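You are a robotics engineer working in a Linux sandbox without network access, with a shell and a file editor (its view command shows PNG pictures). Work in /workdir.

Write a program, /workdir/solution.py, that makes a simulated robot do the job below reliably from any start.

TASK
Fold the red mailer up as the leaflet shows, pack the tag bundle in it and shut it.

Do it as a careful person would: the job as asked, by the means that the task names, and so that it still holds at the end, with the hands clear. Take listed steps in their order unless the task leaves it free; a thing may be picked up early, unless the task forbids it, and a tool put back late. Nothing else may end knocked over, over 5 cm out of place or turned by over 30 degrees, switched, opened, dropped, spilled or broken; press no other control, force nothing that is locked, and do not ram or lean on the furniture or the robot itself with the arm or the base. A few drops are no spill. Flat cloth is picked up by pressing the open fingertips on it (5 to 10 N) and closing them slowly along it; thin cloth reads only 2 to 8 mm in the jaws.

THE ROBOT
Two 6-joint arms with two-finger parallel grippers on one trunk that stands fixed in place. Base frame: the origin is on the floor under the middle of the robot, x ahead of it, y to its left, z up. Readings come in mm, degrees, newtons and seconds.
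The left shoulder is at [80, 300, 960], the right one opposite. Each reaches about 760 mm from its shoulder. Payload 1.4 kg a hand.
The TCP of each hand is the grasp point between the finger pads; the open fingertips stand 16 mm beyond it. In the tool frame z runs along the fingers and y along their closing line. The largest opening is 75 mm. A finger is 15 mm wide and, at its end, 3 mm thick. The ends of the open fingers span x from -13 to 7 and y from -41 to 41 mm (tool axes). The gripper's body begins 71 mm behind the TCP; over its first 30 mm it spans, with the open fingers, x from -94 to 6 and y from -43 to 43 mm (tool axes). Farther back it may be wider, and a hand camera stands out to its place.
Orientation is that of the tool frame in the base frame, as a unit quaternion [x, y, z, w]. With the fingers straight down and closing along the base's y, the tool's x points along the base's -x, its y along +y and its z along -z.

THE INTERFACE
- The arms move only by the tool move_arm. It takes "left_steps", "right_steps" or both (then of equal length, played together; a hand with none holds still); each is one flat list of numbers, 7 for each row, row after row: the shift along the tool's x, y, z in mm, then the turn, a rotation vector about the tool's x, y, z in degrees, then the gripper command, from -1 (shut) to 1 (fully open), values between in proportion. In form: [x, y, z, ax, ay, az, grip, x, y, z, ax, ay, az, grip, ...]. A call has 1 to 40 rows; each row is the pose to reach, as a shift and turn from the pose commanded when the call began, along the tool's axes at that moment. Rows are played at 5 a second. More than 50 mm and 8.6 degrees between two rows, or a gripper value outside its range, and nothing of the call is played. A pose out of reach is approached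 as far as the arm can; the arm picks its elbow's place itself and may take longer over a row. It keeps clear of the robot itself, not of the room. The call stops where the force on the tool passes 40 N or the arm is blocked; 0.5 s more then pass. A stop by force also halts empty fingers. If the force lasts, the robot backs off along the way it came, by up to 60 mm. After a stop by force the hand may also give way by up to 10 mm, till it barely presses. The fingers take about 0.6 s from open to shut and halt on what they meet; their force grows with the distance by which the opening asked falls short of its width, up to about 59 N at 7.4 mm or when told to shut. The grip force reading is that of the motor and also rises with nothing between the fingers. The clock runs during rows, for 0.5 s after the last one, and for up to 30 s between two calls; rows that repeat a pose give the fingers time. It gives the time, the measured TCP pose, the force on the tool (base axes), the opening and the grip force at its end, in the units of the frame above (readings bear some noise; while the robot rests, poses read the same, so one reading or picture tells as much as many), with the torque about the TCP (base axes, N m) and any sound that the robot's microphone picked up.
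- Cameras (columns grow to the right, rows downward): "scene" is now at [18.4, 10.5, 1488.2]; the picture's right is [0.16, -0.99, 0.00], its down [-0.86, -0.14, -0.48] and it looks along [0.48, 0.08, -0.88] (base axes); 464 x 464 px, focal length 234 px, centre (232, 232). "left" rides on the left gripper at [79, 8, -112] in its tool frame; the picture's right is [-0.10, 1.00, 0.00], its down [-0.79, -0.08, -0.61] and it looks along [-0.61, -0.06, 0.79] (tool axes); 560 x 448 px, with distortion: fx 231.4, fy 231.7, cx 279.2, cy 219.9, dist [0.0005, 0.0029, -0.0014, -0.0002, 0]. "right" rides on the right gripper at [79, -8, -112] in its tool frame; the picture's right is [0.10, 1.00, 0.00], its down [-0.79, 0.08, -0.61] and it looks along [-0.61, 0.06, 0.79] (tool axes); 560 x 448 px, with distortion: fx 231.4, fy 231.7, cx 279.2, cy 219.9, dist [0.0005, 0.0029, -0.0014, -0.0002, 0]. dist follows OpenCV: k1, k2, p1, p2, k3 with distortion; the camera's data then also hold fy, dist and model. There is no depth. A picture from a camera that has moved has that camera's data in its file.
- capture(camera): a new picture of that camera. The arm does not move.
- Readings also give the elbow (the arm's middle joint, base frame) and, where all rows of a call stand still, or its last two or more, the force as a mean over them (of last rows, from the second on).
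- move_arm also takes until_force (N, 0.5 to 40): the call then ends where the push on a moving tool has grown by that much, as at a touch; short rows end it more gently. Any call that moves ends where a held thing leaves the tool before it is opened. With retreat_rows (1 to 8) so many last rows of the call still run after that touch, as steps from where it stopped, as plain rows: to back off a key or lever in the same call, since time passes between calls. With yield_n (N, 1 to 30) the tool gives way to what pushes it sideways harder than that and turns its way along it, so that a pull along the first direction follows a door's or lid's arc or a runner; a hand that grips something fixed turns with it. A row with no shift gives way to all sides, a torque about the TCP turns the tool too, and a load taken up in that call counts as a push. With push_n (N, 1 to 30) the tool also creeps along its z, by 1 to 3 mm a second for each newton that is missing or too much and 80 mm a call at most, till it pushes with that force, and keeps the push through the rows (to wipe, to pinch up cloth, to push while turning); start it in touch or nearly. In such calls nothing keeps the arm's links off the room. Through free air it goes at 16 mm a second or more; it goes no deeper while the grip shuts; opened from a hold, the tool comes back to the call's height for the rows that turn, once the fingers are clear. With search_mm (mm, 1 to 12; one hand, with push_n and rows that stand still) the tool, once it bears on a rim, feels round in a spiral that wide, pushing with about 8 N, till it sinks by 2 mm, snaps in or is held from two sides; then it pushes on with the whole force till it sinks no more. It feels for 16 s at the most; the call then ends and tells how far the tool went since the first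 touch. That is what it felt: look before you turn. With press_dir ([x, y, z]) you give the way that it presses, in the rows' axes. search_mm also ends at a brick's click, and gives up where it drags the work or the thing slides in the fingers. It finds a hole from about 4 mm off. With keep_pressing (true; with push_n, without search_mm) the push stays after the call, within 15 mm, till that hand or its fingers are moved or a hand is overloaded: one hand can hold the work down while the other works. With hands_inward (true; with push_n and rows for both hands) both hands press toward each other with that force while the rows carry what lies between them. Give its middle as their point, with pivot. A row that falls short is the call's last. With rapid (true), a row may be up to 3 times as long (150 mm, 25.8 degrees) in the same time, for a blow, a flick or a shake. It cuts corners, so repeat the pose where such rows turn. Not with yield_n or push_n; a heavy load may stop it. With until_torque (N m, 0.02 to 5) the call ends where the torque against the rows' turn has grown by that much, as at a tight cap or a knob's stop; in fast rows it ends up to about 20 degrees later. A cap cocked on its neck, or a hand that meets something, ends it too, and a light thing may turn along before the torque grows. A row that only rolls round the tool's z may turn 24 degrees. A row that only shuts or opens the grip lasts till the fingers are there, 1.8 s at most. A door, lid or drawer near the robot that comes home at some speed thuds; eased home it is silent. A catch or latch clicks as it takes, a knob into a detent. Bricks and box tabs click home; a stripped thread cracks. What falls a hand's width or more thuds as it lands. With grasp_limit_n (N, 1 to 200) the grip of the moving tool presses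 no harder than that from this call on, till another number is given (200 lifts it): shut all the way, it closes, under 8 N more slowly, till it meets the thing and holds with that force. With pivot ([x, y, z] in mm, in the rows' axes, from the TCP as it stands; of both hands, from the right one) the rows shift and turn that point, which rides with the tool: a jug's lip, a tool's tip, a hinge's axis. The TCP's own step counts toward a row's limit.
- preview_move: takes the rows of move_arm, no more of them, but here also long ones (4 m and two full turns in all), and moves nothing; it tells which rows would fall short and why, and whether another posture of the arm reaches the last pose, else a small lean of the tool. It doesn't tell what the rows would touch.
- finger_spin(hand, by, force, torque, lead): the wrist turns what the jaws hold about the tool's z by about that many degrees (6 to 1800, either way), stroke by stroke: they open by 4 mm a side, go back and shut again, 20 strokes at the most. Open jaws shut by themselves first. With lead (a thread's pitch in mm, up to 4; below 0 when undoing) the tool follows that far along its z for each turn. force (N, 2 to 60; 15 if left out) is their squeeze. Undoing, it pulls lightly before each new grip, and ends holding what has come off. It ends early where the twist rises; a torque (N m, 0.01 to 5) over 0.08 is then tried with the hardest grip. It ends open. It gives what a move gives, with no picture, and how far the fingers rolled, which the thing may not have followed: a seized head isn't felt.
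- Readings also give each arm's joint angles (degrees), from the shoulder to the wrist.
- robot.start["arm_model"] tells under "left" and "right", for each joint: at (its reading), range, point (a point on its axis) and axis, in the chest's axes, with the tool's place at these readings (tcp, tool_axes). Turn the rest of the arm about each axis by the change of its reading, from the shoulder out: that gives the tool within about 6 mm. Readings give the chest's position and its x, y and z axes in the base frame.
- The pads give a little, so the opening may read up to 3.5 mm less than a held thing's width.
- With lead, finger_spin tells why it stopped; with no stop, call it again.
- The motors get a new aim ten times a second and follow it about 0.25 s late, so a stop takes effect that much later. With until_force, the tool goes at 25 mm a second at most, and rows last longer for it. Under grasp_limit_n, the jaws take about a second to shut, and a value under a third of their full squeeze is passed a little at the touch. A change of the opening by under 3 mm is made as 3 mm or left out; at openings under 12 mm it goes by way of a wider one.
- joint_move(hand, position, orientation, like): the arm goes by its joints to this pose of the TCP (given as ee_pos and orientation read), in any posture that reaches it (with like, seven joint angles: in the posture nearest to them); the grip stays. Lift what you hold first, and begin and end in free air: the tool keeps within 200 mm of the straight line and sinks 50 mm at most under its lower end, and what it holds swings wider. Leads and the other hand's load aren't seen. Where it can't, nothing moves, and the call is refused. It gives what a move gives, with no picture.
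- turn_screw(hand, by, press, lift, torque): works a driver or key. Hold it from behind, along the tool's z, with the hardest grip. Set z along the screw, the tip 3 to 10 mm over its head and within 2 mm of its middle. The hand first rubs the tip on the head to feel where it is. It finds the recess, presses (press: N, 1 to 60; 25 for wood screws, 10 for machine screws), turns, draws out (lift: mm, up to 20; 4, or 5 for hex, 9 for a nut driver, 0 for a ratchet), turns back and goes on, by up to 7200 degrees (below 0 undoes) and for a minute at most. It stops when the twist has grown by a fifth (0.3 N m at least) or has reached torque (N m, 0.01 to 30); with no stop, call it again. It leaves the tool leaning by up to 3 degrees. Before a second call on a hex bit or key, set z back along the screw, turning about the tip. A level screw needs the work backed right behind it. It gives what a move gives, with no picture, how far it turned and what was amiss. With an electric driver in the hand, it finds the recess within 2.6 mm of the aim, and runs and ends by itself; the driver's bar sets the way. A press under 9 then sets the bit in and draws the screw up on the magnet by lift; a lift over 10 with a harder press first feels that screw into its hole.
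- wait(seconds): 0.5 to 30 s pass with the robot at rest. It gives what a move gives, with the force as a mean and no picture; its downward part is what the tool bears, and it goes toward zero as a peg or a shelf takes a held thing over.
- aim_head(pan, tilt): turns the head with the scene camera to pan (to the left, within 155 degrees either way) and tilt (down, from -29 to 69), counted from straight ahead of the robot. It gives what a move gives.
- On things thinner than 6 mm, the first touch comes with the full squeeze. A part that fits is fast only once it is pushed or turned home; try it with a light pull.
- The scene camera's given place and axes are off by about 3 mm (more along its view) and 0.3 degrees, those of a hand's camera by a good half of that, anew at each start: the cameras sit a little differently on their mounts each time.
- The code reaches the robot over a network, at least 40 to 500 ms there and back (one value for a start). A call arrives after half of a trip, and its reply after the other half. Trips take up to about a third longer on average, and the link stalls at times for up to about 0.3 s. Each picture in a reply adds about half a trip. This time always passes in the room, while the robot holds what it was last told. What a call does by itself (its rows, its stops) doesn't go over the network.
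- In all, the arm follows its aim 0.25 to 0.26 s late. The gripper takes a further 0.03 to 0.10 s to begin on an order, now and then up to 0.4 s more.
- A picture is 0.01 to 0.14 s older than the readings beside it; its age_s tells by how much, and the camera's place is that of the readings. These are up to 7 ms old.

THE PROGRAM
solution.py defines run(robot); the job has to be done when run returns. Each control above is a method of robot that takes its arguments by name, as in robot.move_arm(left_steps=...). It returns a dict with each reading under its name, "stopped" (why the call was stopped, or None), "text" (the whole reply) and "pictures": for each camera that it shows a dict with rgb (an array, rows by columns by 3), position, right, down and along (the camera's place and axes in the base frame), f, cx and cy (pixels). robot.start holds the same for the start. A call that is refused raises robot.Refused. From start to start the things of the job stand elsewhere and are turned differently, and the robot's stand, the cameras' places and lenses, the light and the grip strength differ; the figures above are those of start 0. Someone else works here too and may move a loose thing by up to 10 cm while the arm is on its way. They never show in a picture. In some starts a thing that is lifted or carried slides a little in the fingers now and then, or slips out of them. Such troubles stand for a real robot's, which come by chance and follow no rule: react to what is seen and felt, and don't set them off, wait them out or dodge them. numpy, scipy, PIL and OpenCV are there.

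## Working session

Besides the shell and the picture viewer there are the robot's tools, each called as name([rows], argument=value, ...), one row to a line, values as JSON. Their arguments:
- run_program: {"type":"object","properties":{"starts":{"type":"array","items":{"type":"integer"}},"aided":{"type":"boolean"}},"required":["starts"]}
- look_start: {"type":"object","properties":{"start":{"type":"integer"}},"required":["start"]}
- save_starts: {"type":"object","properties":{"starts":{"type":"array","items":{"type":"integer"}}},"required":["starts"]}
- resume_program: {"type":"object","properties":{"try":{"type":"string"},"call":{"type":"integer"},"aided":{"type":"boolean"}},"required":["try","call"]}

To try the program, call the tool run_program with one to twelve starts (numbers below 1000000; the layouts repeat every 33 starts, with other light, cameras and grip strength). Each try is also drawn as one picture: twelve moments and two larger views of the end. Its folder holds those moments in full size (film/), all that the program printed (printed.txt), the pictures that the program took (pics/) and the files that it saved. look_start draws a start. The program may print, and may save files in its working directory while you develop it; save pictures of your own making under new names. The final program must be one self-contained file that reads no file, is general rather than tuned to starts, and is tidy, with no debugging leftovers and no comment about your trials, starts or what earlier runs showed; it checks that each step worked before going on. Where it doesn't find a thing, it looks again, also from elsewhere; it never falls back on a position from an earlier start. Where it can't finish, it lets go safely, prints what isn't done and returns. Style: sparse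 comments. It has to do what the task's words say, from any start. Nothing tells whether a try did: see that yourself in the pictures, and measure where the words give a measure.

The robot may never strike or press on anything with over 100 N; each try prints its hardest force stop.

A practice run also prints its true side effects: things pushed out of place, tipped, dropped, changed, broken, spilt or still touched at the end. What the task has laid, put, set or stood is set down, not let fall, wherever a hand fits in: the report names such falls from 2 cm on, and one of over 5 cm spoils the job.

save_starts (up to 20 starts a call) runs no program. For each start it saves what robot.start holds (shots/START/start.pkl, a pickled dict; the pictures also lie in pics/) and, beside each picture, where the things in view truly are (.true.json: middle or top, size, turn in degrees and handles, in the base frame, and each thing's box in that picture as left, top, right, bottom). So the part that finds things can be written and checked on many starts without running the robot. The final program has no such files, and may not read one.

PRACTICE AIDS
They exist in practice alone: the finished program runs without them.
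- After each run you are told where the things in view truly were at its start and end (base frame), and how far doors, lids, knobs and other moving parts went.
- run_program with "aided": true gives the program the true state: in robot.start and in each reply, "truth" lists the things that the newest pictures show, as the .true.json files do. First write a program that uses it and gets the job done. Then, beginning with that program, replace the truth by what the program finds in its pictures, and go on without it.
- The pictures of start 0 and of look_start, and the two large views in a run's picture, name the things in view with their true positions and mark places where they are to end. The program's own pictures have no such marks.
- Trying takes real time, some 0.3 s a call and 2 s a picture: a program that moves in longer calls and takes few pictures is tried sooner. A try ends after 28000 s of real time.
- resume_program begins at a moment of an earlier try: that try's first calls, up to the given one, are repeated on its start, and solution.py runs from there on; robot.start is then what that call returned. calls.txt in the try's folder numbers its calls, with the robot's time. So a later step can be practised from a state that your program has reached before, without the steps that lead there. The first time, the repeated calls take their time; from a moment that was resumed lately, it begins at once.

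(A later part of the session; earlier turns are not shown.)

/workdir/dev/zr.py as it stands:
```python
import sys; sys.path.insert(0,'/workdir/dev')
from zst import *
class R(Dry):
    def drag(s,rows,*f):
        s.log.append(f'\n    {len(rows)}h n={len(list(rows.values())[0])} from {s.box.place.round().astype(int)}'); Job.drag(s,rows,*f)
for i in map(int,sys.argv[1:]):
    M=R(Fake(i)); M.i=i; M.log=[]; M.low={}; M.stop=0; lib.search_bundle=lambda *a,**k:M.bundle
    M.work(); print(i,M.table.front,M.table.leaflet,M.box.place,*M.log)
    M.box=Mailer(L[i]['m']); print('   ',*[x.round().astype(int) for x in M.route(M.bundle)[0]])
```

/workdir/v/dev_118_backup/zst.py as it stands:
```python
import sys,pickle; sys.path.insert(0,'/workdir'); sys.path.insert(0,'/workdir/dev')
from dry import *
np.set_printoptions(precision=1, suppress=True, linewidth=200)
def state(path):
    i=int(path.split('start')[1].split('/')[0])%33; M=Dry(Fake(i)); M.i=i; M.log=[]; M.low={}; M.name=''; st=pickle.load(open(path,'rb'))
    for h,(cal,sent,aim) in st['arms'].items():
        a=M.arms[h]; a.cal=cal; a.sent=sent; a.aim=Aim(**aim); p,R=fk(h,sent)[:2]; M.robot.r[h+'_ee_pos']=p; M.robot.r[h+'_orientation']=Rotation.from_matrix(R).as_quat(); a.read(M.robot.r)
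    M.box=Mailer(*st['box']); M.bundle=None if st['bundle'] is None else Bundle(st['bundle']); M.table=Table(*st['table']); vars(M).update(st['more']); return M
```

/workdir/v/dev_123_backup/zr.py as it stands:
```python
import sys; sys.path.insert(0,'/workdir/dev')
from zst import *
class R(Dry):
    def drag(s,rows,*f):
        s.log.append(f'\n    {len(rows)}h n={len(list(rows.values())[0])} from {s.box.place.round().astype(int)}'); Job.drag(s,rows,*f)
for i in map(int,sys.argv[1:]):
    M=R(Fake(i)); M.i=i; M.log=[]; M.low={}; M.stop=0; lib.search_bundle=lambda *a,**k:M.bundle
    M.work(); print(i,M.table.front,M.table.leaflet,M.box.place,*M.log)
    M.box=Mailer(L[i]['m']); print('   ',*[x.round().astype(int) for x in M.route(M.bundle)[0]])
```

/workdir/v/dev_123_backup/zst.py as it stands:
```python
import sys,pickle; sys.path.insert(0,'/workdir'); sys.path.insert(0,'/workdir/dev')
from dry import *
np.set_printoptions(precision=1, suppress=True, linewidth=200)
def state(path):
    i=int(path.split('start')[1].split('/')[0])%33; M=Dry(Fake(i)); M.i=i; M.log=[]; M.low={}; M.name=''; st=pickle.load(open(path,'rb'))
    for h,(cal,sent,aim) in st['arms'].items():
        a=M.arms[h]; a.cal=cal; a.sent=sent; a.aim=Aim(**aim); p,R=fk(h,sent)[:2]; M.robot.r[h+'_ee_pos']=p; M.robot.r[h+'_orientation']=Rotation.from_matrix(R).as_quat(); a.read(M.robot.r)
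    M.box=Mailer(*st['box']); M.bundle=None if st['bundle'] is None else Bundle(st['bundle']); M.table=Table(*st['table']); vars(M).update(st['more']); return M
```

```bash
cd /workdir && python3 sheet.py 123_start1472 039_scene 044_scene 051_scene 056_scene 072_scene 097_scene -c 3 -s 1.6 -r 70,60,350,330; cat shoves.py | head -30; python3 dev/zr.py 20
```

```text
import sys,glob,re
for d in sorted(glob.glob(f'runs/{sys.argv[1]}_start*')):
    out=[];last=None
    for l in open(d+'/out.txt'):
        m=re.match(r' (\d+) bring_blank \w+ \[(.*?)\]',l)
        if m:
            p=[int(float(x)) for x in m.group(2).split()]
            if last is None or max(abs(a-b) for a,b in zip(p,last))>2 or n%2: out.append(f'{m.group(1)}:{p[0]},{p[1]},{p[2]}')
            n=1 if last is None else n+1; last=p
        elif l.startswith(('Trouble','   !')): out.append(l.strip()[:110])
    print(d.split('/')[1],' '.join(out))
20 417.253363471821 [ 807.3 -108.2] [465.3 106.   -6.4] v3 v3 carry[ 652.3 -130.     0. ] 
    2h n=12 from [564 176  66] 
    2h n=9 from [523 170  34] 
    2h n=9 from [494 138  13] v5 v5 R29@616
    [564 176  66] [541 170  45] [505 170  22] [469 110   0]
```

View /workdir/v/a.png

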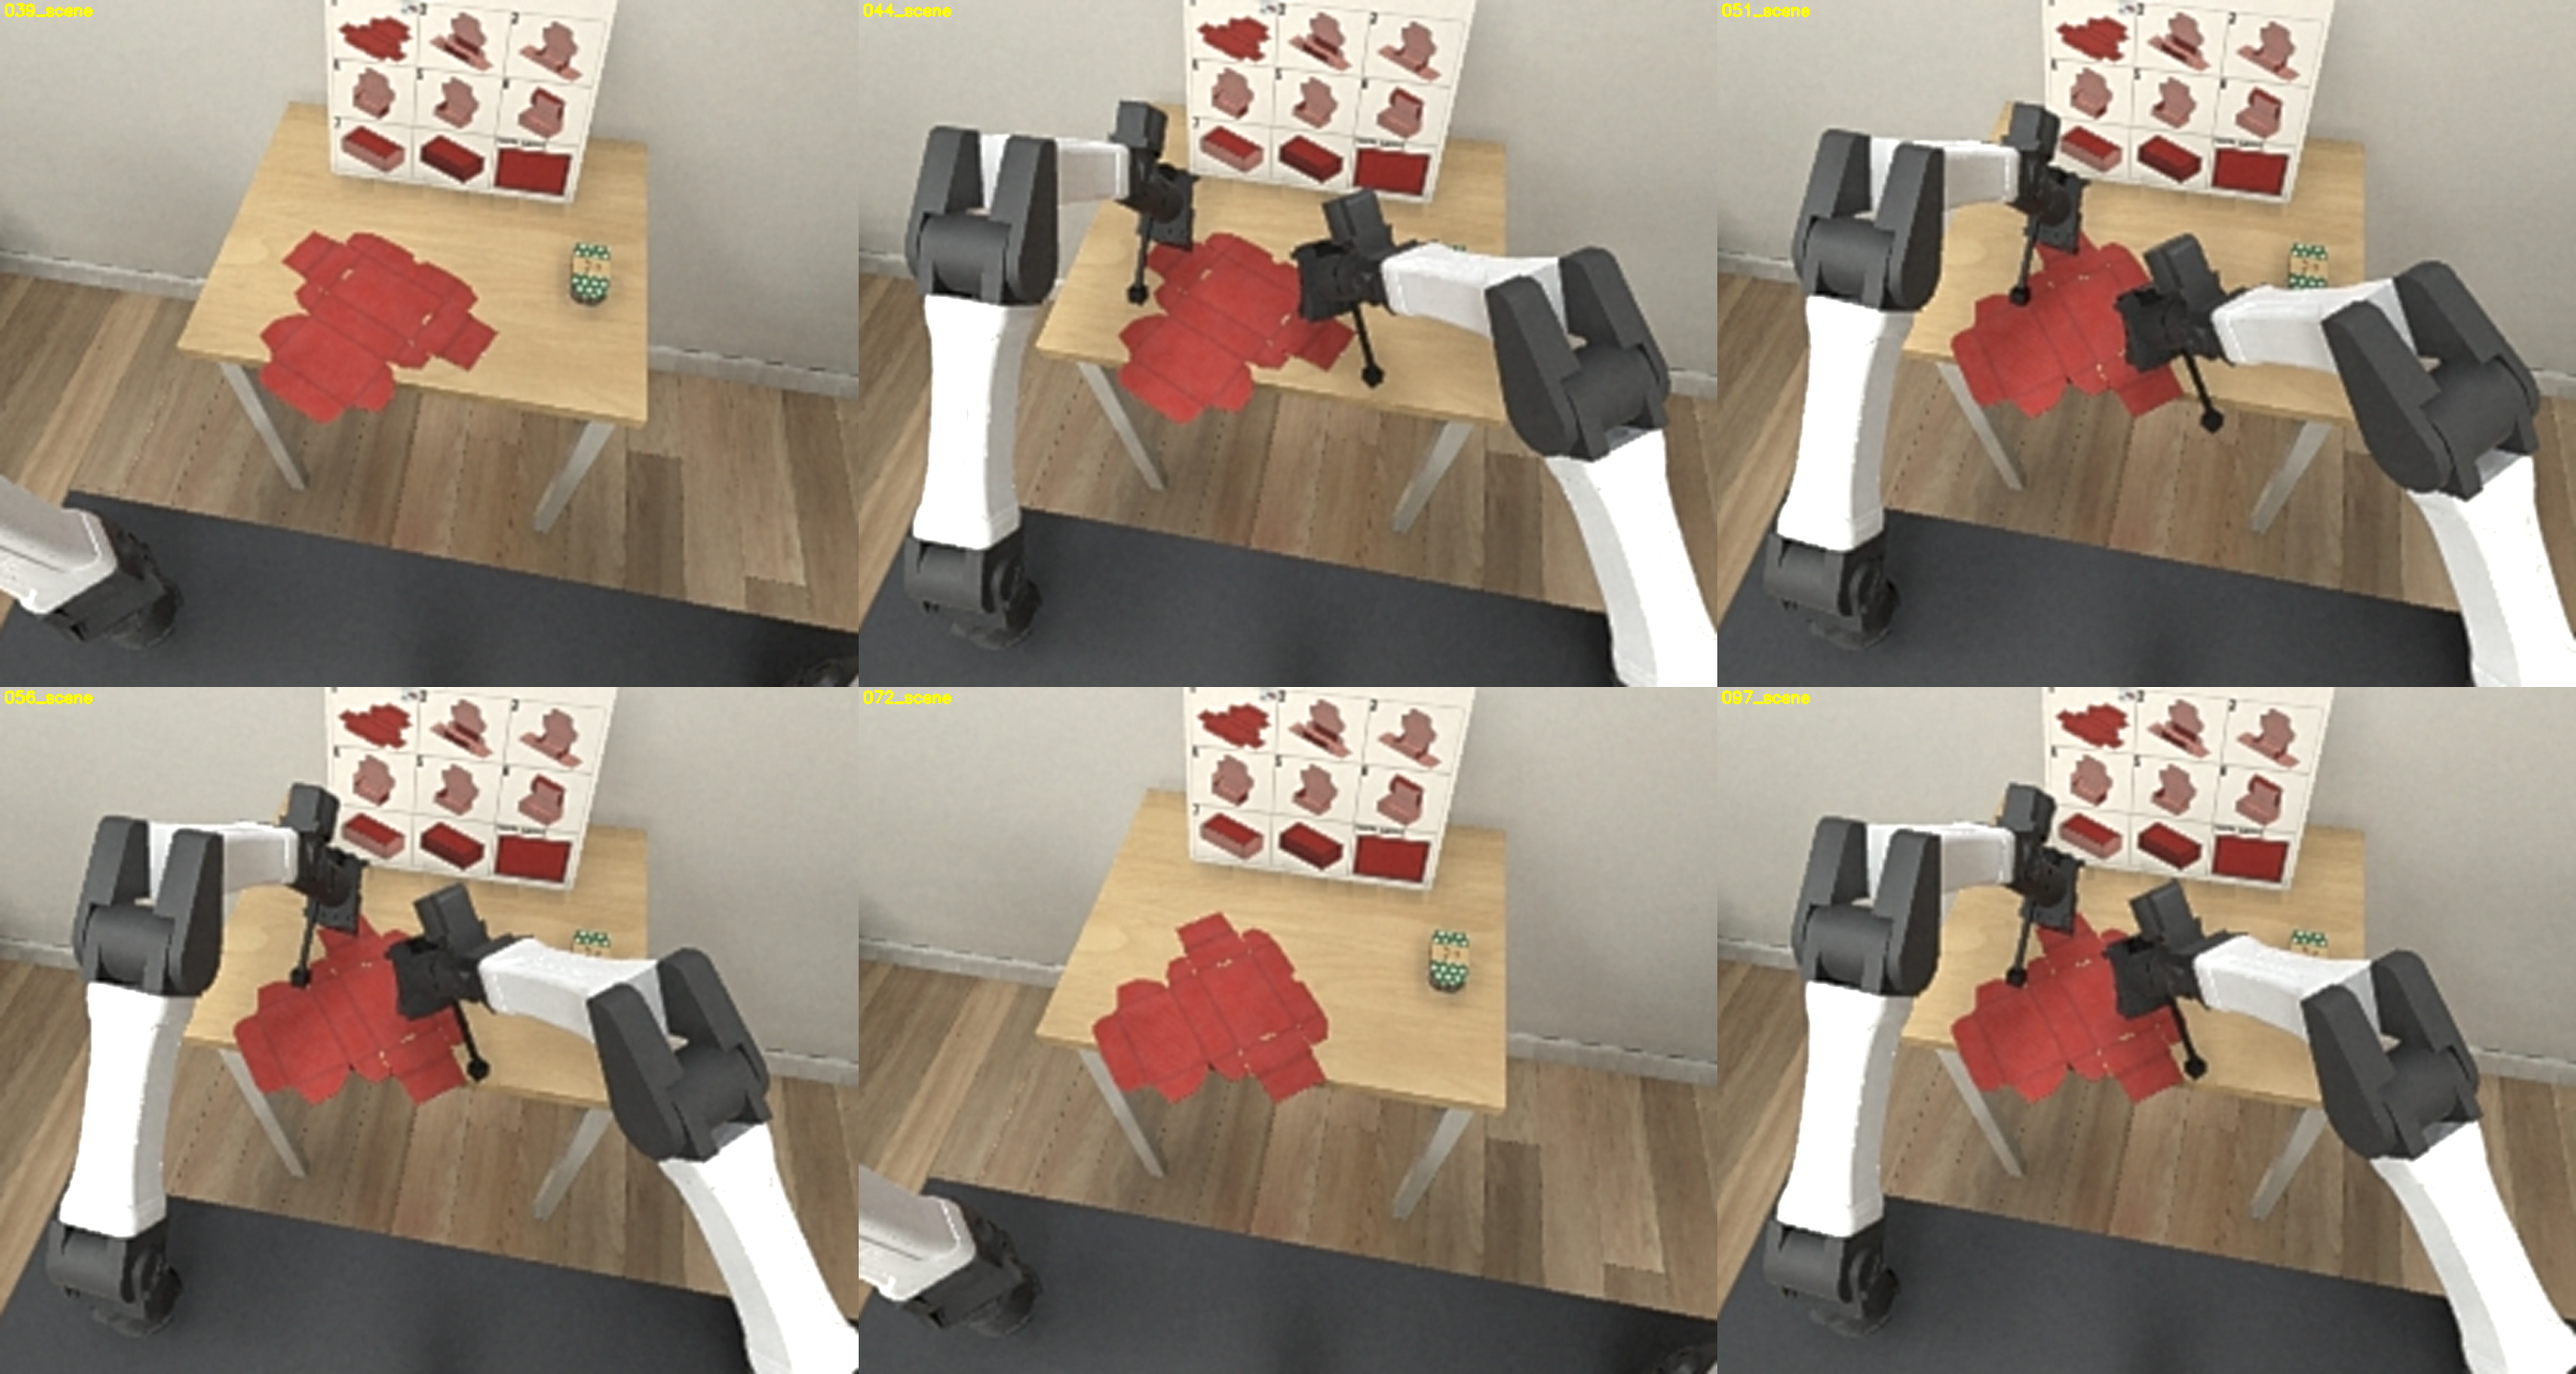

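```bash
cd /workdir; cmp solution.py v/final_123.py && echo same
```

```text
same
```

run_program(starts=[1980,2014,2048,2082,2116,2151,2186,2220,2254,2288,2323])

```text
start 1980: the program ran to its end; ended at 889 s after 442 calls; force stops 0; side effects: none; picture: runs/124_start1980/film.png
truly, at the start (base frame, mm): red mailer middle [353.0, 194.0, 741.0], turned -73.0 degrees; tag bundle middle [480.0, -62.0, 751.0], turned -123.0 degrees; red mailer inside top [357.0, 195.0, 742.0], turned -73.0 degrees; red mailer left outer wall middle [323.0, 294.0, 741.0], turned to -0.0 degrees (shut 90.0, open 0.0); red mailer left wall top middle [316.0, 319.0, 741.0], turned to -0.0 degrees (shut 90.0, open 0.0); red mailer left front ear middle [260.0, 268.0, 741.0], turned to -0.0 degrees (shut 90.0, open 0.0); red mailer left back ear middle [390.0, 307.0, 741.0], turned to 0.0 degrees (shut 90.0, open 0.0); red mailer front wall middle [287.0, 174.0, 741.0], turned to 0.0 degrees (shut 90.0, open 0.0); red mailer left inner wall middle [308.0, 343.0, 741.0], turned to 0.0 degrees (shut 90.0, open 0.0); red mailer back wall middle [420.0, 214.0, 741.0], turned to -0.0 degrees (shut 90.0, open 0.0); red mailer left lid wing middle [461.0, 320.0, 741.0], turned to 0.0 degrees (shut 90.0, open 0.0); red mailer lid middle [485.0, 234.0, 741.0], turned to -0.0 degrees (shut 90.0, open 0.0); red mailer right outer wall middle [383.0, 94.0, 741.0], turned to -0.0 degrees (shut 90.0, open 0.0); red mailer right front ear middle [317.0, 81.0, 741.0], turned to -0.0 degrees (shut 90.0, open 0.0); red mailer right back ear middle [446.0, 120.0, 741.0], turned to 0.0 degrees (shut 90.0, open 0.0); red mailer right wall top middle [391.0, 69.0, 741.0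], turned to -0.0 degrees (shut 90.0, open 0.0)
truly, at the end (base frame, mm): red mailer inside top [410.0, 74.0, 742.0], turned -89.0 degrees; red mailer left wall top middle [405.0, 153.0, 788.0], turned to 93.1 degrees (shut 90.0, open 0.0); red mailer left outer wall middle [405.0, 155.0, 765.0], turned to 89.4 degrees (shut 90.0, open 0.0); red mailer left lid wing middle [404.0, 147.0, 769.0], turned to 88.7 degrees (shut 90.0, open 0.0); red mailer left inner wall middle [405.0, 150.0, 765.0], turned to 86.0 degrees (shut 90.0, open 0.0)
truly, parts that move: red mailer left outer wall turns from 90 (shut) to 0 (open) degrees: -0 at the start, -0 to 90.6 on the way, 89.4 at the end; red mailer left wall top turns from 90 (shut) to 0 (open) degrees: -0 at the start, -0 to 102.9 on the way, 93.1 at the end; red mailer left front ear turns from 90 (shut) to 0 (open) degrees: -0 at the start, -0.3 to 105.4 on the way, 89.4 at the end; red mailer left back ear turns from 90 (shut) to 0 (open) degrees: 0 at the start, -4.4 to 104.5 on the way, 89.4 at the end; red mailer front wall turns from 90 (shut) to 0 (open) degrees: 0 at the start, 0 to 92.5 on the way, 89.1 at the end; red mailer left inner wall turns from 90 (shut) to 0 (open) degrees: 0 at the start, 0 to 110.4 on the way, 86 at the end; red mailer back wall turns from 90 (shut) to 0 (open) degrees: -0 at the start, -0 to 140.7 on the way, 91.5 at the end; red mailer left lid wing turns from 90 (shut) to 0 (open) degrees: 0 at the start, 0 to 154.7 on the way, 88.7 at the end
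The mailer is packed and shut.

start 2014: the program ran to its end; ended at 772 s after 418 calls; force stops 0; side effects: none; picture: runs/124_start2014/film.png
truly, at the start (base frame, mm): red mailer middle [489.0, 232.0, 741.0], turned -101.0 degrees; tag bundle middle [594.0, -22.0, 751.0], turned -15.0 degrees; red mailer inside top [493.0, 231.0, 742.0], turned -101.0 degrees; red mailer front wall middle [421.0, 245.0, 741.0], turned to 0.0 degrees (shut 90.0, open 0.0); red mailer right front ear middle [403.0, 149.0, 741.0], turned to -0.0 degrees (shut 90.0, open 0.0); red mailer left front ear middle [441.0, 341.0, 741.0], turned to -0.0 degrees (shut 90.0, open 0.0); red mailer right outer wall middle [469.0, 129.0, 741.0], turned to -0.0 degrees (shut 90.0, open 0.0); red mailer right wall top middle [464.0, 104.0, 741.0], turned to -0.0 degrees (shut 90.0, open 0.0); red mailer right inner wall middle [459.0, 79.0, 741.0], turned to 0.0 degrees (shut 90.0, open 0.0); red mailer left outer wall middle [509.0, 334.0, 741.0], turned to -0.0 degrees (shut 90.0, open 0.0); red mailer back wall middle [557.0, 218.0, 741.0], turned to -0.0 degrees (shut 90.0, open 0.0); red mailer right back ear middle [536.0, 123.0, 741.0], turned to 0.0 degrees (shut 90.0, open 0.0); red mailer left inner wall middle [519.0, 384.0, 741.0], turned to 0.0 degrees (shut 90.0, open 0.0); red mailer left back ear middle [574.0, 315.0, 741.0], turned to 0.0 degrees (shut 90.0, open 0.0); red mailer lid middle [624.0, 205.0, 741.0], turned to -0.0 degrees (shut 90.0, open 0.0); red mailer right lid wing middle [608.0, 117.0, 741.0], turned to 0.0 degrees (shut 90.0, open 0.0)
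truly, at the end (base frame, mm): red mailer inside top [416.0, 79.0, 742.0], turned -87.0 degrees; red mailer left wall top middle [408.0, 158.0, 788.0], turned to 93.1 degrees (shut 90.0, open 0.0); red mailer left outer wall middle [408.0, 160.0, 765.0], turned to 89.4 degrees (shut 90.0, open 0.0); red mailer left inner wall middle [408.0, 155.0, 765.0], turned to 86.0 degrees (shut 90.0, open 0.0); red mailer left lid wing middle [408.0, 151.0, 769.0], turned to 91.2 degrees (shut 90.0, open 0.0)
truly, parts that move: red mailer front wall turns from 90 (shut) to 0 (open) degrees: 0 at the start, 0 to 89.5 on the way, 89.1 at the end; red mailer right front ear turns from 90 (shut) to 0 (open) degrees: -0 at the start, -1.1 to 92.1 on the way, 90 at the end; red mailer left front ear turns from 90 (shut) to 0 (open) degrees: -0 at the start, -1.1 to 96.8 on the way, 89.4 at the end; red mailer right outer wall turns from 90 (shut) to 0 (open) degrees: -0 at the start, -4.3 to 90.6 on the way, 89.4 at the end; red mailer right wall top turns from 90 (shut) to 0 (open) degrees: -0 at the start, -0.8 to 98.2 on the way, 93.1 at the end; red mailer right inner wall turns from 90 (shut) to 0 (open) degrees: 0 at the start, -0.7 to 109.3 on the way, 86 at the end; red mailer left outer wall turns from 90 (shut) to 0 (open) degrees: -0 at the start, -0.1 to 90.6 on the way, 89.4 at the end; red mailer back wall turns from 90 (shut) to 0 (open) degrees: -0 at the start, -0.2 to 140 on the way, 91.5 at the end
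The mailer is packed and shut.

start 2048: the program ran to its end; ended at 709 s after 380 calls; force stops 0; side effects: none; picture: runs/124_start2048/film.png
truly, at the start (base frame, mm): red mailer middle [465.0, 103.0, 741.0], turned 27.0 degrees; tag bundle middle [714.0, -44.0, 751.0], turned 168.0 degrees; red mailer inside top [463.0, 106.0, 742.0], turned 27.0 degrees; red mailer left lid wing middle [322.0, 186.0, 741.0], turned to 0.0 degrees (shut 90.0, open 0.0); red mailer left back ear middle [347.0, 119.0, 741.0], turned to 0.0 degrees (shut 90.0, open 0.0); red mailer left wall top middle [349.0, 44.0, 741.0], turned to -0.0 degrees (shut 90.0, open 0.0); red mailer left outer wall middle [372.0, 55.0, 741.0], turned to -0.0 degrees (shut 90.0, open 0.0); red mailer left inner wall middle [327.0, 32.0, 741.0], turned to -0.0 degrees (shut 90.0, open 0.0); red mailer lid middle [402.0, 226.0, 741.0], turned to -0.0 degrees (shut 90.0, open 0.0); red mailer back wall middle [433.0, 165.0, 741.0], turned to -0.0 degrees (shut 90.0, open 0.0); red mailer tuck flap middle [373.0, 284.0, 741.0], turned to -0.0 degrees (shut 90.0, open 0.0); red mailer left front ear middle [409.0, -2.0, 741.0], turned to -0.0 degrees (shut 90.0, open 0.0); red mailer right lid wing middle [481.0, 268.0, 741.0], turned to 0.0 degrees (shut 90.0, open 0.0); red mailer front wall middle [497.0, 41.0, 741.0], turned to 0.0 degrees (shut 90.0, open 0.0); red mailer right back ear middle [521.0, 208.0, 741.0], turned to 0.0 degrees (shut 90.0, open 0.0); red mailer right outer wall middle [558.0, 150.0, 741.0], turned to -0.0 degrees (shut 90.0, open 0.0)
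truly, at the end (base frame, mm): red mailer inside top [408.0, 99.0, 742.0], turned -87.0 degrees; red mailer left wall top middle [400.0, 177.0, 788.0], turned to 92.3 degrees (shut 90.0, open 0.0); red mailer left outer wall middle [400.0, 179.0, 765.0], turned to 89.4 degrees (shut 90.0, open 0.0); red mailer left lid wing middle [400.0, 171.0, 769.0], turned to 88.7 degrees (shut 90.0, open 0.0); red mailer left inner wall middle [400.0, 174.0, 765.0], turned to 86.8 degrees (shut 90.0, open 0.0)
truly, parts that move: red mailer left lid wing turns from 90 (shut) to 0 (open) degrees: 0 at the start, -0.1 to 156.9 on the way, 88.7 at the end; red mailer left back ear turns from 90 (shut) to 0 (open) degrees: 0 at the start, -2.2 to 90.4 on the way, 89.4 at the end; red mailer left wall top turns from 90 (shut) to 0 (open) degrees: -0 at the start, -0 to 103 on the way, 92.3 at the end; red mailer left outer wall turns from 90 (shut) to 0 (open) degrees: -0 at the start, -1.3 to 90.6 on the way, 89.4 at the end; red mailer left inner wall turns from 90 (shut) to 0 (open) degrees: -0 at the start, -0 to 112.1 on the way, 86.8 at the end; red mailer lid turns from 90 (shut) to 0 (open) degrees: -0 at the start, -42.9 to 91.3 on the way, 91.3 at the end; red mailer back wall turns from 90 (shut) to 0 (open) degrees: -0 at the start, -0 to 139 on the way, 91.3 at the end; red mailer tuck flap turns from 90 (shut) to 0 (open) degrees: -0 at the start, -0 to 125.4 on the way, 88.2 at the end
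The mailer is packed and shut.

start 2082: the program ran to its end; ended at 887 s after 376 calls; force stops 0; side effects: none; picture: runs/124_start2082/film.png
truly, at the start (base frame, mm): red mailer middle [401.0, 114.0, 741.0], turned -94.0 degrees; tag bundle middle [529.0, -128.0, 751.0], turned 156.0 degrees; red mailer inside top [405.0, 114.0, 742.0], turned -94.0 degrees; red mailer left front ear middle [341.0, 217.0, 741.0], turned to -0.0 degrees (shut 90.0, open 0.0); red mailer left outer wall middle [409.0, 218.0, 741.0], turned to -0.0 degrees (shut 90.0, open 0.0); red mailer left wall top middle [411.0, 244.0, 741.0], turned to -0.0 degrees (shut 90.0, open 0.0); red mailer left inner wall middle [413.0, 269.0, 741.0], turned to 0.0 degrees (shut 90.0, open 0.0); red mailer front wall middle [332.0, 119.0, 741.0], turned to 0.0 degrees (shut 90.0, open 0.0); red mailer left back ear middle [476.0, 207.0, 741.0], turned to 0.0 degrees (shut 90.0, open 0.0); red mailer back wall middle [470.0, 109.0, 741.0], turned to -0.0 degrees (shut 90.0, open 0.0); red mailer right front ear middle [326.0, 22.0, 741.0], turned to -0.0 degrees (shut 90.0, open 0.0); red mailer left lid wing middle [547.0, 193.0, 741.0], turned to 0.0 degrees (shut 90.0, open 0.0); red mailer right outer wall middle [393.0, 10.0, 741.0], turned to -0.0 degrees (shut 90.0, open 0.0); red mailer lid middle [539.0, 104.0, 741.0], turned to -0.0 degrees (shut 90.0, open 0.0); red mailer right wall top middle [391.0, -16.0, 741.0], turned to -0.0 degrees (shut 90.0, open 0.0); red mailer right back ear middle [461.0, 12.0, 741.0], turned to 0.0 degrees (shut 90.0, open 0.0)
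truly, at the end (base frame, mm): red mailer inside top [405.0, 76.0, 742.0], turned -88.0 degrees; red mailer left wall top middle [398.0, 154.0, 788.0], turned to 92.2 degrees (shut 90.0, open 0.0); red mailer left outer wall middle [398.0, 157.0, 765.0], turned to 89.4 degrees (shut 90.0, open 0.0); red mailer left inner wall middle [399.0, 151.0, 765.0], turned to 86.9 degrees (shut 90.0, open 0.0); red mailer left lid wing middle [398.0, 148.0, 769.0], turned to 91.1 degrees (shut 90.0, open 0.0)
truly, parts that move: red mailer left front ear turns from 90 (shut) to 0 (open) degrees: -0 at the start, -1.3 to 99.8 on the way, 89.4 at the end; red mailer left outer wall turns from 90 (shut) to 0 (open) degrees: -0 at the start, -0.1 to 90.6 on the way, 89.4 at the end; red mailer left wall top turns from 90 (shut) to 0 (open) degrees: -0 at the start, -0 to 102.9 on the way, 92.2 at the end; red mailer left inner wall turns from 90 (shut) to 0 (open) degrees: 0 at the start, 0 to 111.9 on the way, 86.9 at the end; red mailer front wall turns from 90 (shut) to 0 (open) degrees: 0 at the start, 0 to 92.4 on the way, 89.1 at the end; red mailer left back ear turns from 90 (shut) to 0 (open) degrees: 0 at the start, -3.3 to 99.2 on the way, 89.4 at the end; red mailer back wall turns from 90 (shut) to 0 (open) degrees: -0 at the start, -0 to 139.8 on the way, 91.4 at the end; red mailer right front ear turns from 90 (shut) to 0 (open) degrees: -0 at the start, -1.3 to 91.1 on the way, 90.1 at the end
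The mailer is packed and shut.

start 2116: the program ran to its end; ended at 794 s after 425 calls; force stops 0; side effects: none; picture: runs/124_start2116/film.png
truly, at the start (base frame, mm): red mailer middle [420.0, 75.0, 741.0], turned 64.0 degrees; tag bundle middle [427.0, -107.0, 751.0], turned -152.0 degrees; red mailer inside top [416.0, 77.0, 742.0], turned 64.0 degrees; red mailer lid middle [296.0, 137.0, 741.0], turned to -0.0 degrees (shut 90.0, open 0.0); red mailer tuck flap middle [238.0, 166.0, 741.0], turned to -0.0 degrees (shut 90.0, open 0.0); red mailer right lid wing middle [335.0, 217.0, 741.0], turned to 0.0 degrees (shut 90.0, open 0.0); red mailer back wall middle [357.0, 106.0, 741.0], turned to -0.0 degrees (shut 90.0, open 0.0); red mailer right back ear middle [403.0, 193.0, 741.0], turned to 0.0 degrees (shut 90.0, open 0.0); red mailer left lid wing middle [255.0, 57.0, 741.0], turned to 0.0 degrees (shut 90.0, open 0.0); red mailer left back ear middle [316.0, 18.0, 741.0], turned to 0.0 degrees (shut 90.0, open 0.0); red mailer right outer wall middle [466.0, 169.0, 741.0], turned to -0.0 degrees (shut 90.0, open 0.0); red mailer right wall top middle [478.0, 192.0, 741.0], turned to -0.0 degrees (shut 90.0, open 0.0); red mailer right inner wall middle [489.0, 215.0, 741.0], turned to -0.0 degrees (shut 90.0, open 0.0); red mailer left outer wall middle [373.0, -18.0, 741.0], turned to -0.0 degrees (shut 90.0, open 0.0); red mailer left wall top middle [362.0, -41.0, 741.0], turned to -0.0 degrees (shut 90.0, open 0.0); red mailer front wall middle [482.0, 45.0, 741.0], turned to 0.0 degrees (shut 90.0, open 0.0)
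truly, at the end (base frame, mm): red mailer inside top [406.0, 71.0, 742.0], turned -91.0 degrees; red mailer left wall top middle [403.0, 150.0, 788.0], turned to 93.1 degrees (shut 90.0, open 0.0); red mailer left outer wall middle [403.0, 153.0, 765.0], turned to 89.4 degrees (shut 90.0, open 0.0); red mailer left lid wing middle [402.0, 144.0, 769.0], turned to 88.9 degrees (shut 90.0, open 0.0); red mailer left inner wall middle [403.0, 147.0, 765.0], turned to 86.0 degrees (shut 90.0, open 0.0)
truly, parts that move: red mailer lid turns from 90 (shut) to 0 (open) degrees: -0 at the start, -44.8 to 91.2 on the way, 91.2 at the end; red mailer tuck flap turns from 90 (shut) to 0 (open) degrees: -0 at the start, -0 to 131 on the way, 88.3 at the end; red mailer right lid wing turns from 90 (shut) to 0 (open) degrees: 0 at the start, -0.7 to 160.6 on the way, 91.5 at the end; red mailer back wall turns from 90 (shut) to 0 (open) degrees: -0 at the start, -0 to 140.3 on the way, 91.4 at the end; red mailer right back ear turns from 90 (shut) to 0 (open) degrees: 0 at the start, -3.9 to 90.1 on the way, 89.9 at the end; red mailer left lid wing turns from 90 (shut) to 0 (open) degrees: 0 at the start, 0 to 156.3 on the way, 88.9 at the end; red mailer left back ear turns from 90 (shut) to 0 (open) degrees: 0 at the start, -3.9 to 95.6 on the way, 89.4 at the end; red mailer right outer wall turns from 90 (shut) to 0 (open) degrees: -0 at the start, -5.5 to 90.5 on the way, 89.4 at the end
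The mailer is packed and shut.

start 2151: the program ran to its end; ended at 740 s after 390 calls; force stops 0; side effects: none; picture: runs/124_start2151/film.png
truly, at the start (base frame, mm): red mailer middle [513.0, 269.0, 741.0], turned 49.0 degrees; tag bundle middle [513.0, 0.0, 751.0], turned -33.0 degrees; red mailer inside top [510.0, 271.0, 742.0], turned 49.0 degrees; red mailer left lid wing middle [349.0, 294.0, 741.0], turned to 0.0 degrees (shut 90.0, open 0.0); red mailer left back ear middle [397.0, 240.0, 741.0], turned to 0.0 degrees (shut 90.0, open 0.0); red mailer lid middle [410.0, 360.0, 741.0], turned to -0.0 degrees (shut 90.0, open 0.0); red mailer tuck flap middle [361.0, 403.0, 741.0], turned to -0.0 degrees (shut 90.0, open 0.0); red mailer left inner wall middle [410.0, 152.0, 741.0], turned to 0.0 degrees (shut 90.0, open 0.0); red mailer left wall top middle [427.0, 171.0, 741.0], turned to -0.0 degrees (shut 90.0, open 0.0); red mailer left outer wall middle [444.0, 191.0, 741.0], turned to -0.0 degrees (shut 90.0, open 0.0); red mailer back wall middle [461.0, 315.0, 741.0], turned to -0.0 degrees (shut 90.0, open 0.0); red mailer left front ear middle [499.0, 151.0, 741.0], turned to -0.0 degrees (shut 90.0, open 0.0); red mailer right lid wing middle [468.0, 428.0, 741.0], turned to 0.0 degrees (shut 90.0, open 0.0); red mailer right back ear middle [527.0, 387.0, 741.0], turned to 0.0 degrees (shut 90.0, open 0.0); red mailer front wall middle [565.0, 223.0, 741.0], turned to 0.0 degrees (shut 90.0, open 0.0); red mailer right outer wall middle [582.0, 347.0, 741.0], turned to -0.0 degrees (shut 90.0, open 0.0)
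truly, at the end (base frame, mm): red mailer inside top [404.0, 75.0, 742.0], turned -86.0 degrees; red mailer left wall top middle [395.0, 153.0, 788.0], turned to 92.4 degrees (shut 90.0, open 0.0); red mailer left outer wall middle [395.0, 155.0, 765.0], turned to 89.4 degrees (shut 90.0, open 0.0); red mailer left inner wall middle [395.0, 150.0, 765.0], turned to 86.7 degrees (shut 90.0, open 0.0); red mailer left lid wing middle [395.0, 146.0, 769.0], turned to 92.8 degrees (shut 90.0, open 0.0)
truly, parts that move: red mailer left lid wing turns from 90 (shut) to 0 (open) degrees: 0 at the start, 0 to 161.8 on the way, 92.8 at the end; red mailer left back ear turns from 90 (shut) to 0 (open) degrees: 0 at the start, -2.9 to 91.5 on the way, 89.4 at the end; red mailer lid turns from 90 (shut) to 0 (open) degrees: -0 at the start, -43.7 to 91.3 on the way, 91.3 at the end; red mailer tuck flap turns from 90 (shut) to 0 (open) degrees: -0 at the start, -0 to 129.3 on the way, 88.2 at the end; red mailer left inner wall turns from 90 (shut) to 0 (open) degrees: 0 at the start, 0 to 113.5 on the way, 86.7 at the end; red mailer left wall top turns from 90 (shut) to 0 (open) degrees: -0 at the start, -0 to 103 on the way, 92.4 at the end; red mailer left outer wall turns from 90 (shut) to 0 (open) degrees: -0 at the start, -0 to 90.5 on the way, 89.4 at the end; red mailer back wall turns from 90 (shut) to 0 (open) degrees: -0 at the start, -0.1 to 139.6 on the way, 91.3 at the end
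The mailer is packed and shut.

start 2186: the program ran to its end; ended at 754 s after 389 calls; force stops 0; side effects: none; picture: runs/124_start2186/film.png
truly, at the start (base frame, mm): red mailer middle [459.0, 138.0, 741.0], turned -127.0 degrees; tag bundle middle [562.0, -96.0, 751.0], turned 175.0 degrees; red mailer inside top [462.0, 135.0, 742.0], turned -127.0 degrees; red mailer right front ear middle [346.0, 101.0, 741.0], turned to -0.0 degrees (shut 90.0, open 0.0); red mailer front wall middle [404.0, 179.0, 741.0], turned to 0.0 degrees (shut 90.0, open 0.0); red mailer right outer wall middle [396.0, 54.0, 741.0], turned to -0.0 degrees (shut 90.0, open 0.0); red mailer right wall top middle [380.0, 34.0, 741.0], turned to -0.0 degrees (shut 90.0, open 0.0); red mailer right inner wall middle [365.0, 14.0, 741.0], turned to 0.0 degrees (shut 90.0, open 0.0); red mailer left front ear middle [464.0, 256.0, 741.0], turned to -0.0 degrees (shut 90.0, open 0.0); red mailer right back ear middle [454.0, 19.0, 741.0], turned to 0.0 degrees (shut 90.0, open 0.0); red mailer back wall middle [514.0, 95.0, 741.0], turned to -0.0 degrees (shut 90.0, open 0.0); red mailer left outer wall middle [522.0, 221.0, 741.0], turned to -0.0 degrees (shut 90.0, open 0.0); red mailer left wall top middle [538.0, 241.0, 741.0], turned to -0.0 degrees (shut 90.0, open 0.0); red mailer left back ear middle [572.0, 174.0, 741.0], turned to 0.0 degrees (shut 90.0, open 0.0); red mailer left inner wall middle [553.0, 261.0, 741.0], turned to 0.0 degrees (shut 90.0, open 0.0); red mailer right lid wing middle [516.0, -18.0, 741.0], turned to 0.0 degrees (shut 90.0, open 0.0)
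truly, at the end (base frame, mm): red mailer inside top [409.0, 78.0, 742.0], turned -86.0 degrees; red mailer left wall top middle [400.0, 157.0, 788.0], turned to 92.5 degrees (shut 90.0, open 0.0); red mailer left outer wall middle [399.0, 159.0, 765.0], turned to 89.4 degrees (shut 90.0, open 0.0); red mailer left inner wall middle [400.0, 154.0, 765.0], turned to 86.6 degrees (shut 90.0, open 0.0); red mailer left lid wing middle [399.0, 150.0, 769.0], turned to 89.5 degrees (shut 90.0, open 0.0)
truly, parts that move: red mailer right front ear turns from 90 (shut) to 0 (open) degrees: -0 at the start, -1.4 to 91 on the way, 90.2 at the end; red mailer front wall turns from 90 (shut) to 0 (open) degrees: 0 at the start, 0 to 89.9 on the way, 89.2 at the end; red mailer right outer wall turns from 90 (shut) to 0 (open) degrees: -0 at the start, -2.5 to 90.6 on the way, 89.4 at the end; red mailer right wall top turns from 90 (shut) to 0 (open) degrees: -0 at the start, -0 to 102.6 on the way, 92.6 at the end; red mailer right inner wall turns from 90 (shut) to 0 (open) degrees: 0 at the start, 0 to 110.6 on the way, 86.5 at the end; red mailer left front ear turns from 90 (shut) to 0 (open) degrees: -0 at the start, -1.4 to 96.6 on the way, 89.4 at the end; red mailer right back ear turns from 90 (shut) to 0 (open) degrees: 0 at the start, -4.1 to 92.4 on the way, 90.3 at the end; red mailer back wall turns from 90 (shut) to 0 (open) degrees: -0 at the start, -0 to 140.2 on the way, 91.3 at the end
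The mailer is packed and shut.

start 2220: the program ran to its end; ended at 847 s after 403 calls; force stops 0; side effects: none; picture: runs/124_start2220/film.png
truly, at the start (base frame, mm): red mailer middle [395.0, 89.0, 741.0], turned -124.0 degrees; tag bundle middle [511.0, -142.0, 751.0], turned -107.0 degrees; red mailer inside top [398.0, 86.0, 742.0], turned -124.0 degrees; red mailer right inner wall middle [308.0, -40.0, 741.0], turned to 0.0 degrees (shut 90.0, open 0.0); red mailer front wall middle [338.0, 127.0, 741.0], turned to 0.0 degrees (shut 90.0, open 0.0); red mailer right wall top middle [322.0, -19.0, 741.0], turned to -0.0 degrees (shut 90.0, open 0.0); red mailer right front ear middle [284.0, 46.0, 741.0], turned to -0.0 degrees (shut 90.0, open 0.0); red mailer right back ear middle [396.0, -30.0, 741.0], turned to 0.0 degrees (shut 90.0, open 0.0); red mailer right outer wall middle [336.0, 2.0, 741.0], turned to -0.0 degrees (shut 90.0, open 0.0); red mailer left front ear middle [394.0, 208.0, 741.0], turned to -0.0 degrees (shut 90.0, open 0.0); red mailer right lid wing middle [460.0, -64.0, 741.0], turned to 0.0 degrees (shut 90.0, open 0.0); red mailer left outer wall middle [454.0, 175.0, 741.0], turned to -0.0 degrees (shut 90.0, open 0.0); red mailer back wall middle [453.0, 50.0, 741.0], turned to -0.0 degrees (shut 90.0, open 0.0); red mailer left wall top middle [468.0, 196.0, 741.0], turned to -0.0 degrees (shut 90.0, open 0.0); red mailer left inner wall middle [482.0, 217.0, 741.0], turned to 0.0 degrees (shut 90.0, open 0.0); red mailer left back ear middle [506.0, 131.0, 741.0], turned to 0.0 degrees (shut 90.0, open 0.0)
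truly, at the end (base frame, mm): red mailer inside top [404.0, 73.0, 742.0], turned -87.0 degrees; red mailer left wall top middle [396.0, 152.0, 788.0], turned to 92.4 degrees (shut 90.0, open 0.0); red mailer left outer wall middle [396.0, 154.0, 765.0], turned to 89.4 degrees (shut 90.0, open 0.0)
truly, parts that move: red mailer right inner wall turns from 90 (shut) to 0 (open) degrees: 0 at the start, 0 to 113.2 on the way, 86.7 at the end; red mailer front wall turns from 90 (shut) to 0 (open) degrees: 0 at the start, 0 to 89.5 on the way, 89.1 at the end; red mailer right wall top turns from 90 (shut) to 0 (open) degrees: -0 at the start, -0 to 101.2 on the way, 92.4 at the end; red mailer right front ear turns from 90 (shut) to 0 (open) degrees: -0 at the start, -1.1 to 90.8 on the way, 90.1 at the end; red mailer right back ear turns from 90 (shut) to 0 (open) degrees: 0 at the start, -2.8 to 91 on the way, 90 at the end; red mailer right outer wall turns from 90 (shut) to 0 (open) degrees: -0 at the start, -2.5 to 90.5 on the way, 89.4 at the end; red mailer left front ear turns from 90 (shut) to 0 (open) degrees: -0 at the start, -1.1 to 101.3 on the way, 89.4 at the end; red mailer right lid wing turns from 90 (shut) to 0 (open) degrees: 0 at the start, -0.2 to 161.8 on the way, 94.1 at the end
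The mailer is packed and shut.

start 2254: the program ran to its end; ended at 766 s after 402 calls; force stops 0; side effects: none; picture: runs/124_start2254/film.png
truly, at the start (base frame, mm): red mailer middle [424.0, 51.0, 741.0], turned -104.0 degrees; tag bundle middle [559.0, -182.0, 751.0], turned 149.0 degrees; red mailer inside top [427.0, 50.0, 742.0], turned -104.0 degrees; red mailer left front ear middle [381.0, 163.0, 741.0], turned to -0.0 degrees (shut 90.0, open 0.0); red mailer left inner wall middle [461.0, 202.0, 741.0], turned to 0.0 degrees (shut 90.0, open 0.0); red mailer left wall top middle [455.0, 178.0, 741.0], turned to -0.0 degrees (shut 90.0, open 0.0); red mailer left outer wall middle [449.0, 153.0, 741.0], turned to -0.0 degrees (shut 90.0, open 0.0)
truly, at the end (base frame, mm): red mailer inside top [410.0, 78.0, 742.0], turned -86.0 degrees; red mailer left wall top middle [401.0, 156.0, 788.0], turned to 94.5 degrees (shut 90.0, open 0.0); red mailer left outer wall middle [401.0, 158.0, 765.0], turned to 89.4 degrees (shut 90.0, open 0.0); red mailer left inner wall middle [401.0, 153.0, 765.0], turned to 84.6 degrees (shut 90.0, open 0.0); red mailer left lid wing middle [400.0, 150.0, 769.0], turned to 89.3 degrees (shut 90.0, open 0.0)
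truly, parts that move: red mailer left front ear turns from 90 (shut) to 0 (open) degrees: -0 at the start, -1.2 to 94.9 on the way, 89.4 at the end; red mailer left inner wall turns from 90 (shut) to 0 (open) degrees: 0 at the start, 0 to 113.2 on the way, 84.6 at the end; red mailer left wall top turns from 90 (shut) to 0 (open) degrees: -0 at the start, -0 to 102.9 on the way, 94.5 at the end; red mailer left outer wall turns from 90 (shut) to 0 (open) degrees: -0 at the start, -0.1 to 90.6 on the way, 89.4 at the end; red mailer front wall turns from 90 (shut) to 0 (open) degrees: 0 at the start, 0 to 89.5 on the way, 89.2 at the end; red mailer right outer wall turns from 90 (shut) to 0 (open) degrees: -0 at the start, -1.7 to 90.5 on the way, 89.4 at the end; red mailer right front ear turns from 90 (shut) to 0 (open) degrees: -0 at the start, -1.2 to 90.1 on the way, 90 at the end; red mailer back wall turns from 90 (shut) to 0 (open) degrees: -0 at the start, -0 to 141.6 on the way, 91.3 at the end
Trouble: the tag bundle isn't in the fingers
The mailer is packed and shut.

start 2288: the program ran to its end; ended at 706 s after 377 calls; force stops 0; side effects: none; picture: runs/124_start2288/film.png
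truly, at the start (base frame, mm): red mailer middle [410.0, -9.0, 741.0], turned -77.0 degrees; tag bundle middle [531.0, -178.0, 751.0], turned 91.0 degrees; red mailer inside top [414.0, -8.0, 742.0], turned -77.0 degrees; red mailer left front ear middle [323.0, 72.0, 741.0], turned to -0.0 degrees (shut 90.0, open 0.0); red mailer left wall top middle [382.0, 118.0, 741.0], turned to -0.0 degrees (shut 90.0, open 0.0); red mailer left inner wall middle [376.0, 143.0, 741.0], turned to 0.0 degrees (shut 90.0, open 0.0); red mailer left outer wall middle [388.0, 93.0, 741.0], turned to -0.0 degrees (shut 90.0, open 0.0); red mailer left back ear middle [455.0, 101.0, 741.0], turned to 0.0 degrees (shut 90.0, open 0.0); red mailer front wall middle [343.0, -24.0, 741.0], turned to 0.0 degrees (shut 90.0, open 0.0); red mailer back wall middle [478.0, 6.0, 741.0], turned to -0.0 degrees (shut 90.0, open 0.0); red mailer left lid wing middle [527.0, 109.0, 741.0], turned to 0.0 degrees (shut 90.0, open 0.0); red mailer right front ear middle [365.0, -119.0, 741.0], turned to -0.0 degrees (shut 90.0, open 0.0); red mailer lid middle [545.0, 21.0, 741.0], turned to -0.0 degrees (shut 90.0, open 0.0); red mailer right outer wall middle [433.0, -111.0, 741.0], turned to -0.0 degrees (shut 90.0, open 0.0); red mailer right back ear middle [498.0, -90.0, 741.0], turned to 0.0 degrees (shut 90.0, open 0.0); red mailer right wall top middle [439.0, -136.0, 741.0], turned to -0.0 degrees (shut 90.0, open 0.0)
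truly, at the end (base frame, mm): red mailer inside top [411.0, 74.0, 742.0], turned -87.0 degrees; red mailer left wall top middle [403.0, 152.0, 788.0], turned to 92.8 degrees (shut 90.0, open 0.0); red mailer left outer wall middle [403.0, 155.0, 765.0], turned to 89.4 degrees (shut 90.0, open 0.0); red mailer left inner wall middle [403.0, 149.0, 765.0], turned to 86.3 degrees (shut 90.0, open 0.0); red mailer left lid wing middle [403.0, 146.0, 769.0], turned to 89.1 degrees (shut 90.0, open 0.0)
truly, parts that move: red mailer left front ear turns from 90 (shut) to 0 (open) degrees: -0 at the start, -1.4 to 92.3 on the way, 89.4 at the end; red mailer left wall top turns from 90 (shut) to 0 (open) degrees: -0 at the start, -0 to 103 on the way, 92.8 at the end; red mailer left inner wall turns from 90 (shut) to 0 (open) degrees: 0 at the start, 0 to 110.5 on the way, 86.3 at the end; red mailer left outer wall turns from 90 (shut) to 0 (open) degrees: -0 at the start, -0.1 to 90.6 on the way, 89.4 at the end; red mailer left back ear turns from 90 (shut) to 0 (open) degrees: 0 at the start, -4.7 to 90.2 on the way, 89.4 at the end; red mailer front wall turns from 90 (shut) to 0 (open) degrees: 0 at the start, 0 to 91.5 on the way, 89.2 at the end; red mailer back wall turns from 90 (shut) to 0 (open) degrees: -0 at the start, -0 to 140.8 on the way, 91.4 at the end; red mailer left lid wing turns from 90 (shut) to 0 (open) degrees: 0 at the start, 0 to 159.2 on the way, 89.1 at the end
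The mailer is packed and shut.

start 2323: the program ran to its end; ended at 750 s after 393 calls; force stops 0; side effects: none; picture: runs/124_start2323/film.png
truly, at the start (base frame, mm): red mailer middle [482.0, 44.0, 741.0], turned -93.0 degrees; tag bundle middle [500.0, -129.0, 753.0], turned -62.0 degrees; red mailer inside top [486.0, 44.0, 742.0], turned -93.0 degrees; red mailer left front ear middle [419.0, 145.0, 741.0], turned to -0.0 degrees (shut 90.0, open 0.0); red mailer right front ear middle [409.0, -50.0, 741.0], turned to -0.0 degrees (shut 90.0, open 0.0); red mailer right inner wall middle [474.0, -111.0, 741.0], turned to 0.0 degrees (shut 90.0, open 0.0); red mailer left wall top middle [488.0, 174.0, 741.0], turned to -0.0 degrees (shut 90.0, open 0.0); red mailer left inner wall middle [490.0, 200.0, 741.0], turned to -0.0 degrees (shut 90.0, open 0.0); red mailer left outer wall middle [487.0, 149.0, 741.0], turned to -0.0 degrees (shut 90.0, open 0.0); red mailer right wall top middle [475.0, -86.0, 741.0], turned to -0.0 degrees (shut 90.0, open 0.0); red mailer front wall middle [413.0, 48.0, 741.0], turned to -0.0 degrees (shut 90.0, open 0.0); red mailer right outer wall middle [477.0, -60.0, 741.0], turned to -0.0 degrees (shut 90.0, open 0.0); red mailer left back ear middle [554.0, 139.0, 741.0], turned to 0.0 degrees (shut 90.0, open 0.0); red mailer right back ear middle [545.0, -57.0, 741.0], turned to 0.0 degrees (shut 90.0, open 0.0); red mailer back wall middle [551.0, 41.0, 741.0], turned to 0.0 degrees (shut 90.0, open 0.0); red mailer left lid wing middle [626.0, 126.0, 741.0], turned to 0.0 degrees (shut 90.0, open 0.0)
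truly, at the end (base frame, mm): red mailer inside top [406.0, 74.0, 742.0], turned -85.0 degrees; red mailer left wall top middle [395.0, 153.0, 788.0], turned to 92.4 degrees (shut 90.0, open 0.0); red mailer left outer wall middle [395.0, 155.0, 765.0], turned to 89.4 degrees (shut 90.0, open 0.0); red mailer left lid wing middle [395.0, 147.0, 769.0], turned to 88.9 degrees (shut 90.0, open 0.0)
truly, parts that move: red mailer left front ear turns from 90 (shut) to 0 (open) degrees: -0 at the start, -1.2 to 93.3 on the way, 89.4 at the end; red mailer right front ear turns from 90 (shut) to 0 (open) degrees: -0 at the start, -1.2 to 91 on the way, 90.1 at the end; red mailer right inner wall turns from 90 (shut) to 0 (open) degrees: 0 at the start, 0 to 112 on the way, 86.5 at the end; red mailer left wall top turns from 90 (shut) to 0 (open) degrees: -0 at the start, -0 to 102.8 on the way, 92.4 at the end; red mailer left inner wall turns from 90 (shut) to 0 (open) degrees: -0 at the start, -0 to 111.3 on the way, 86.7 at the end; red mailer left outer wall turns from 90 (shut) to 0 (open) degrees: -0 at the start, -0.7 to 90.6 on the way, 89.4 at the end; red mailer right wall top turns from 90 (shut) to 0 (open) degrees: -0 at the start, -0 to 103.1 on the way, 92.6 at the end; red mailer front wall turns from 90 (shut) to 0 (open) degrees: -0 at the start, -0 to 92.3 on the way, 89.2 at the end
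The mailer is packed and shut.
```

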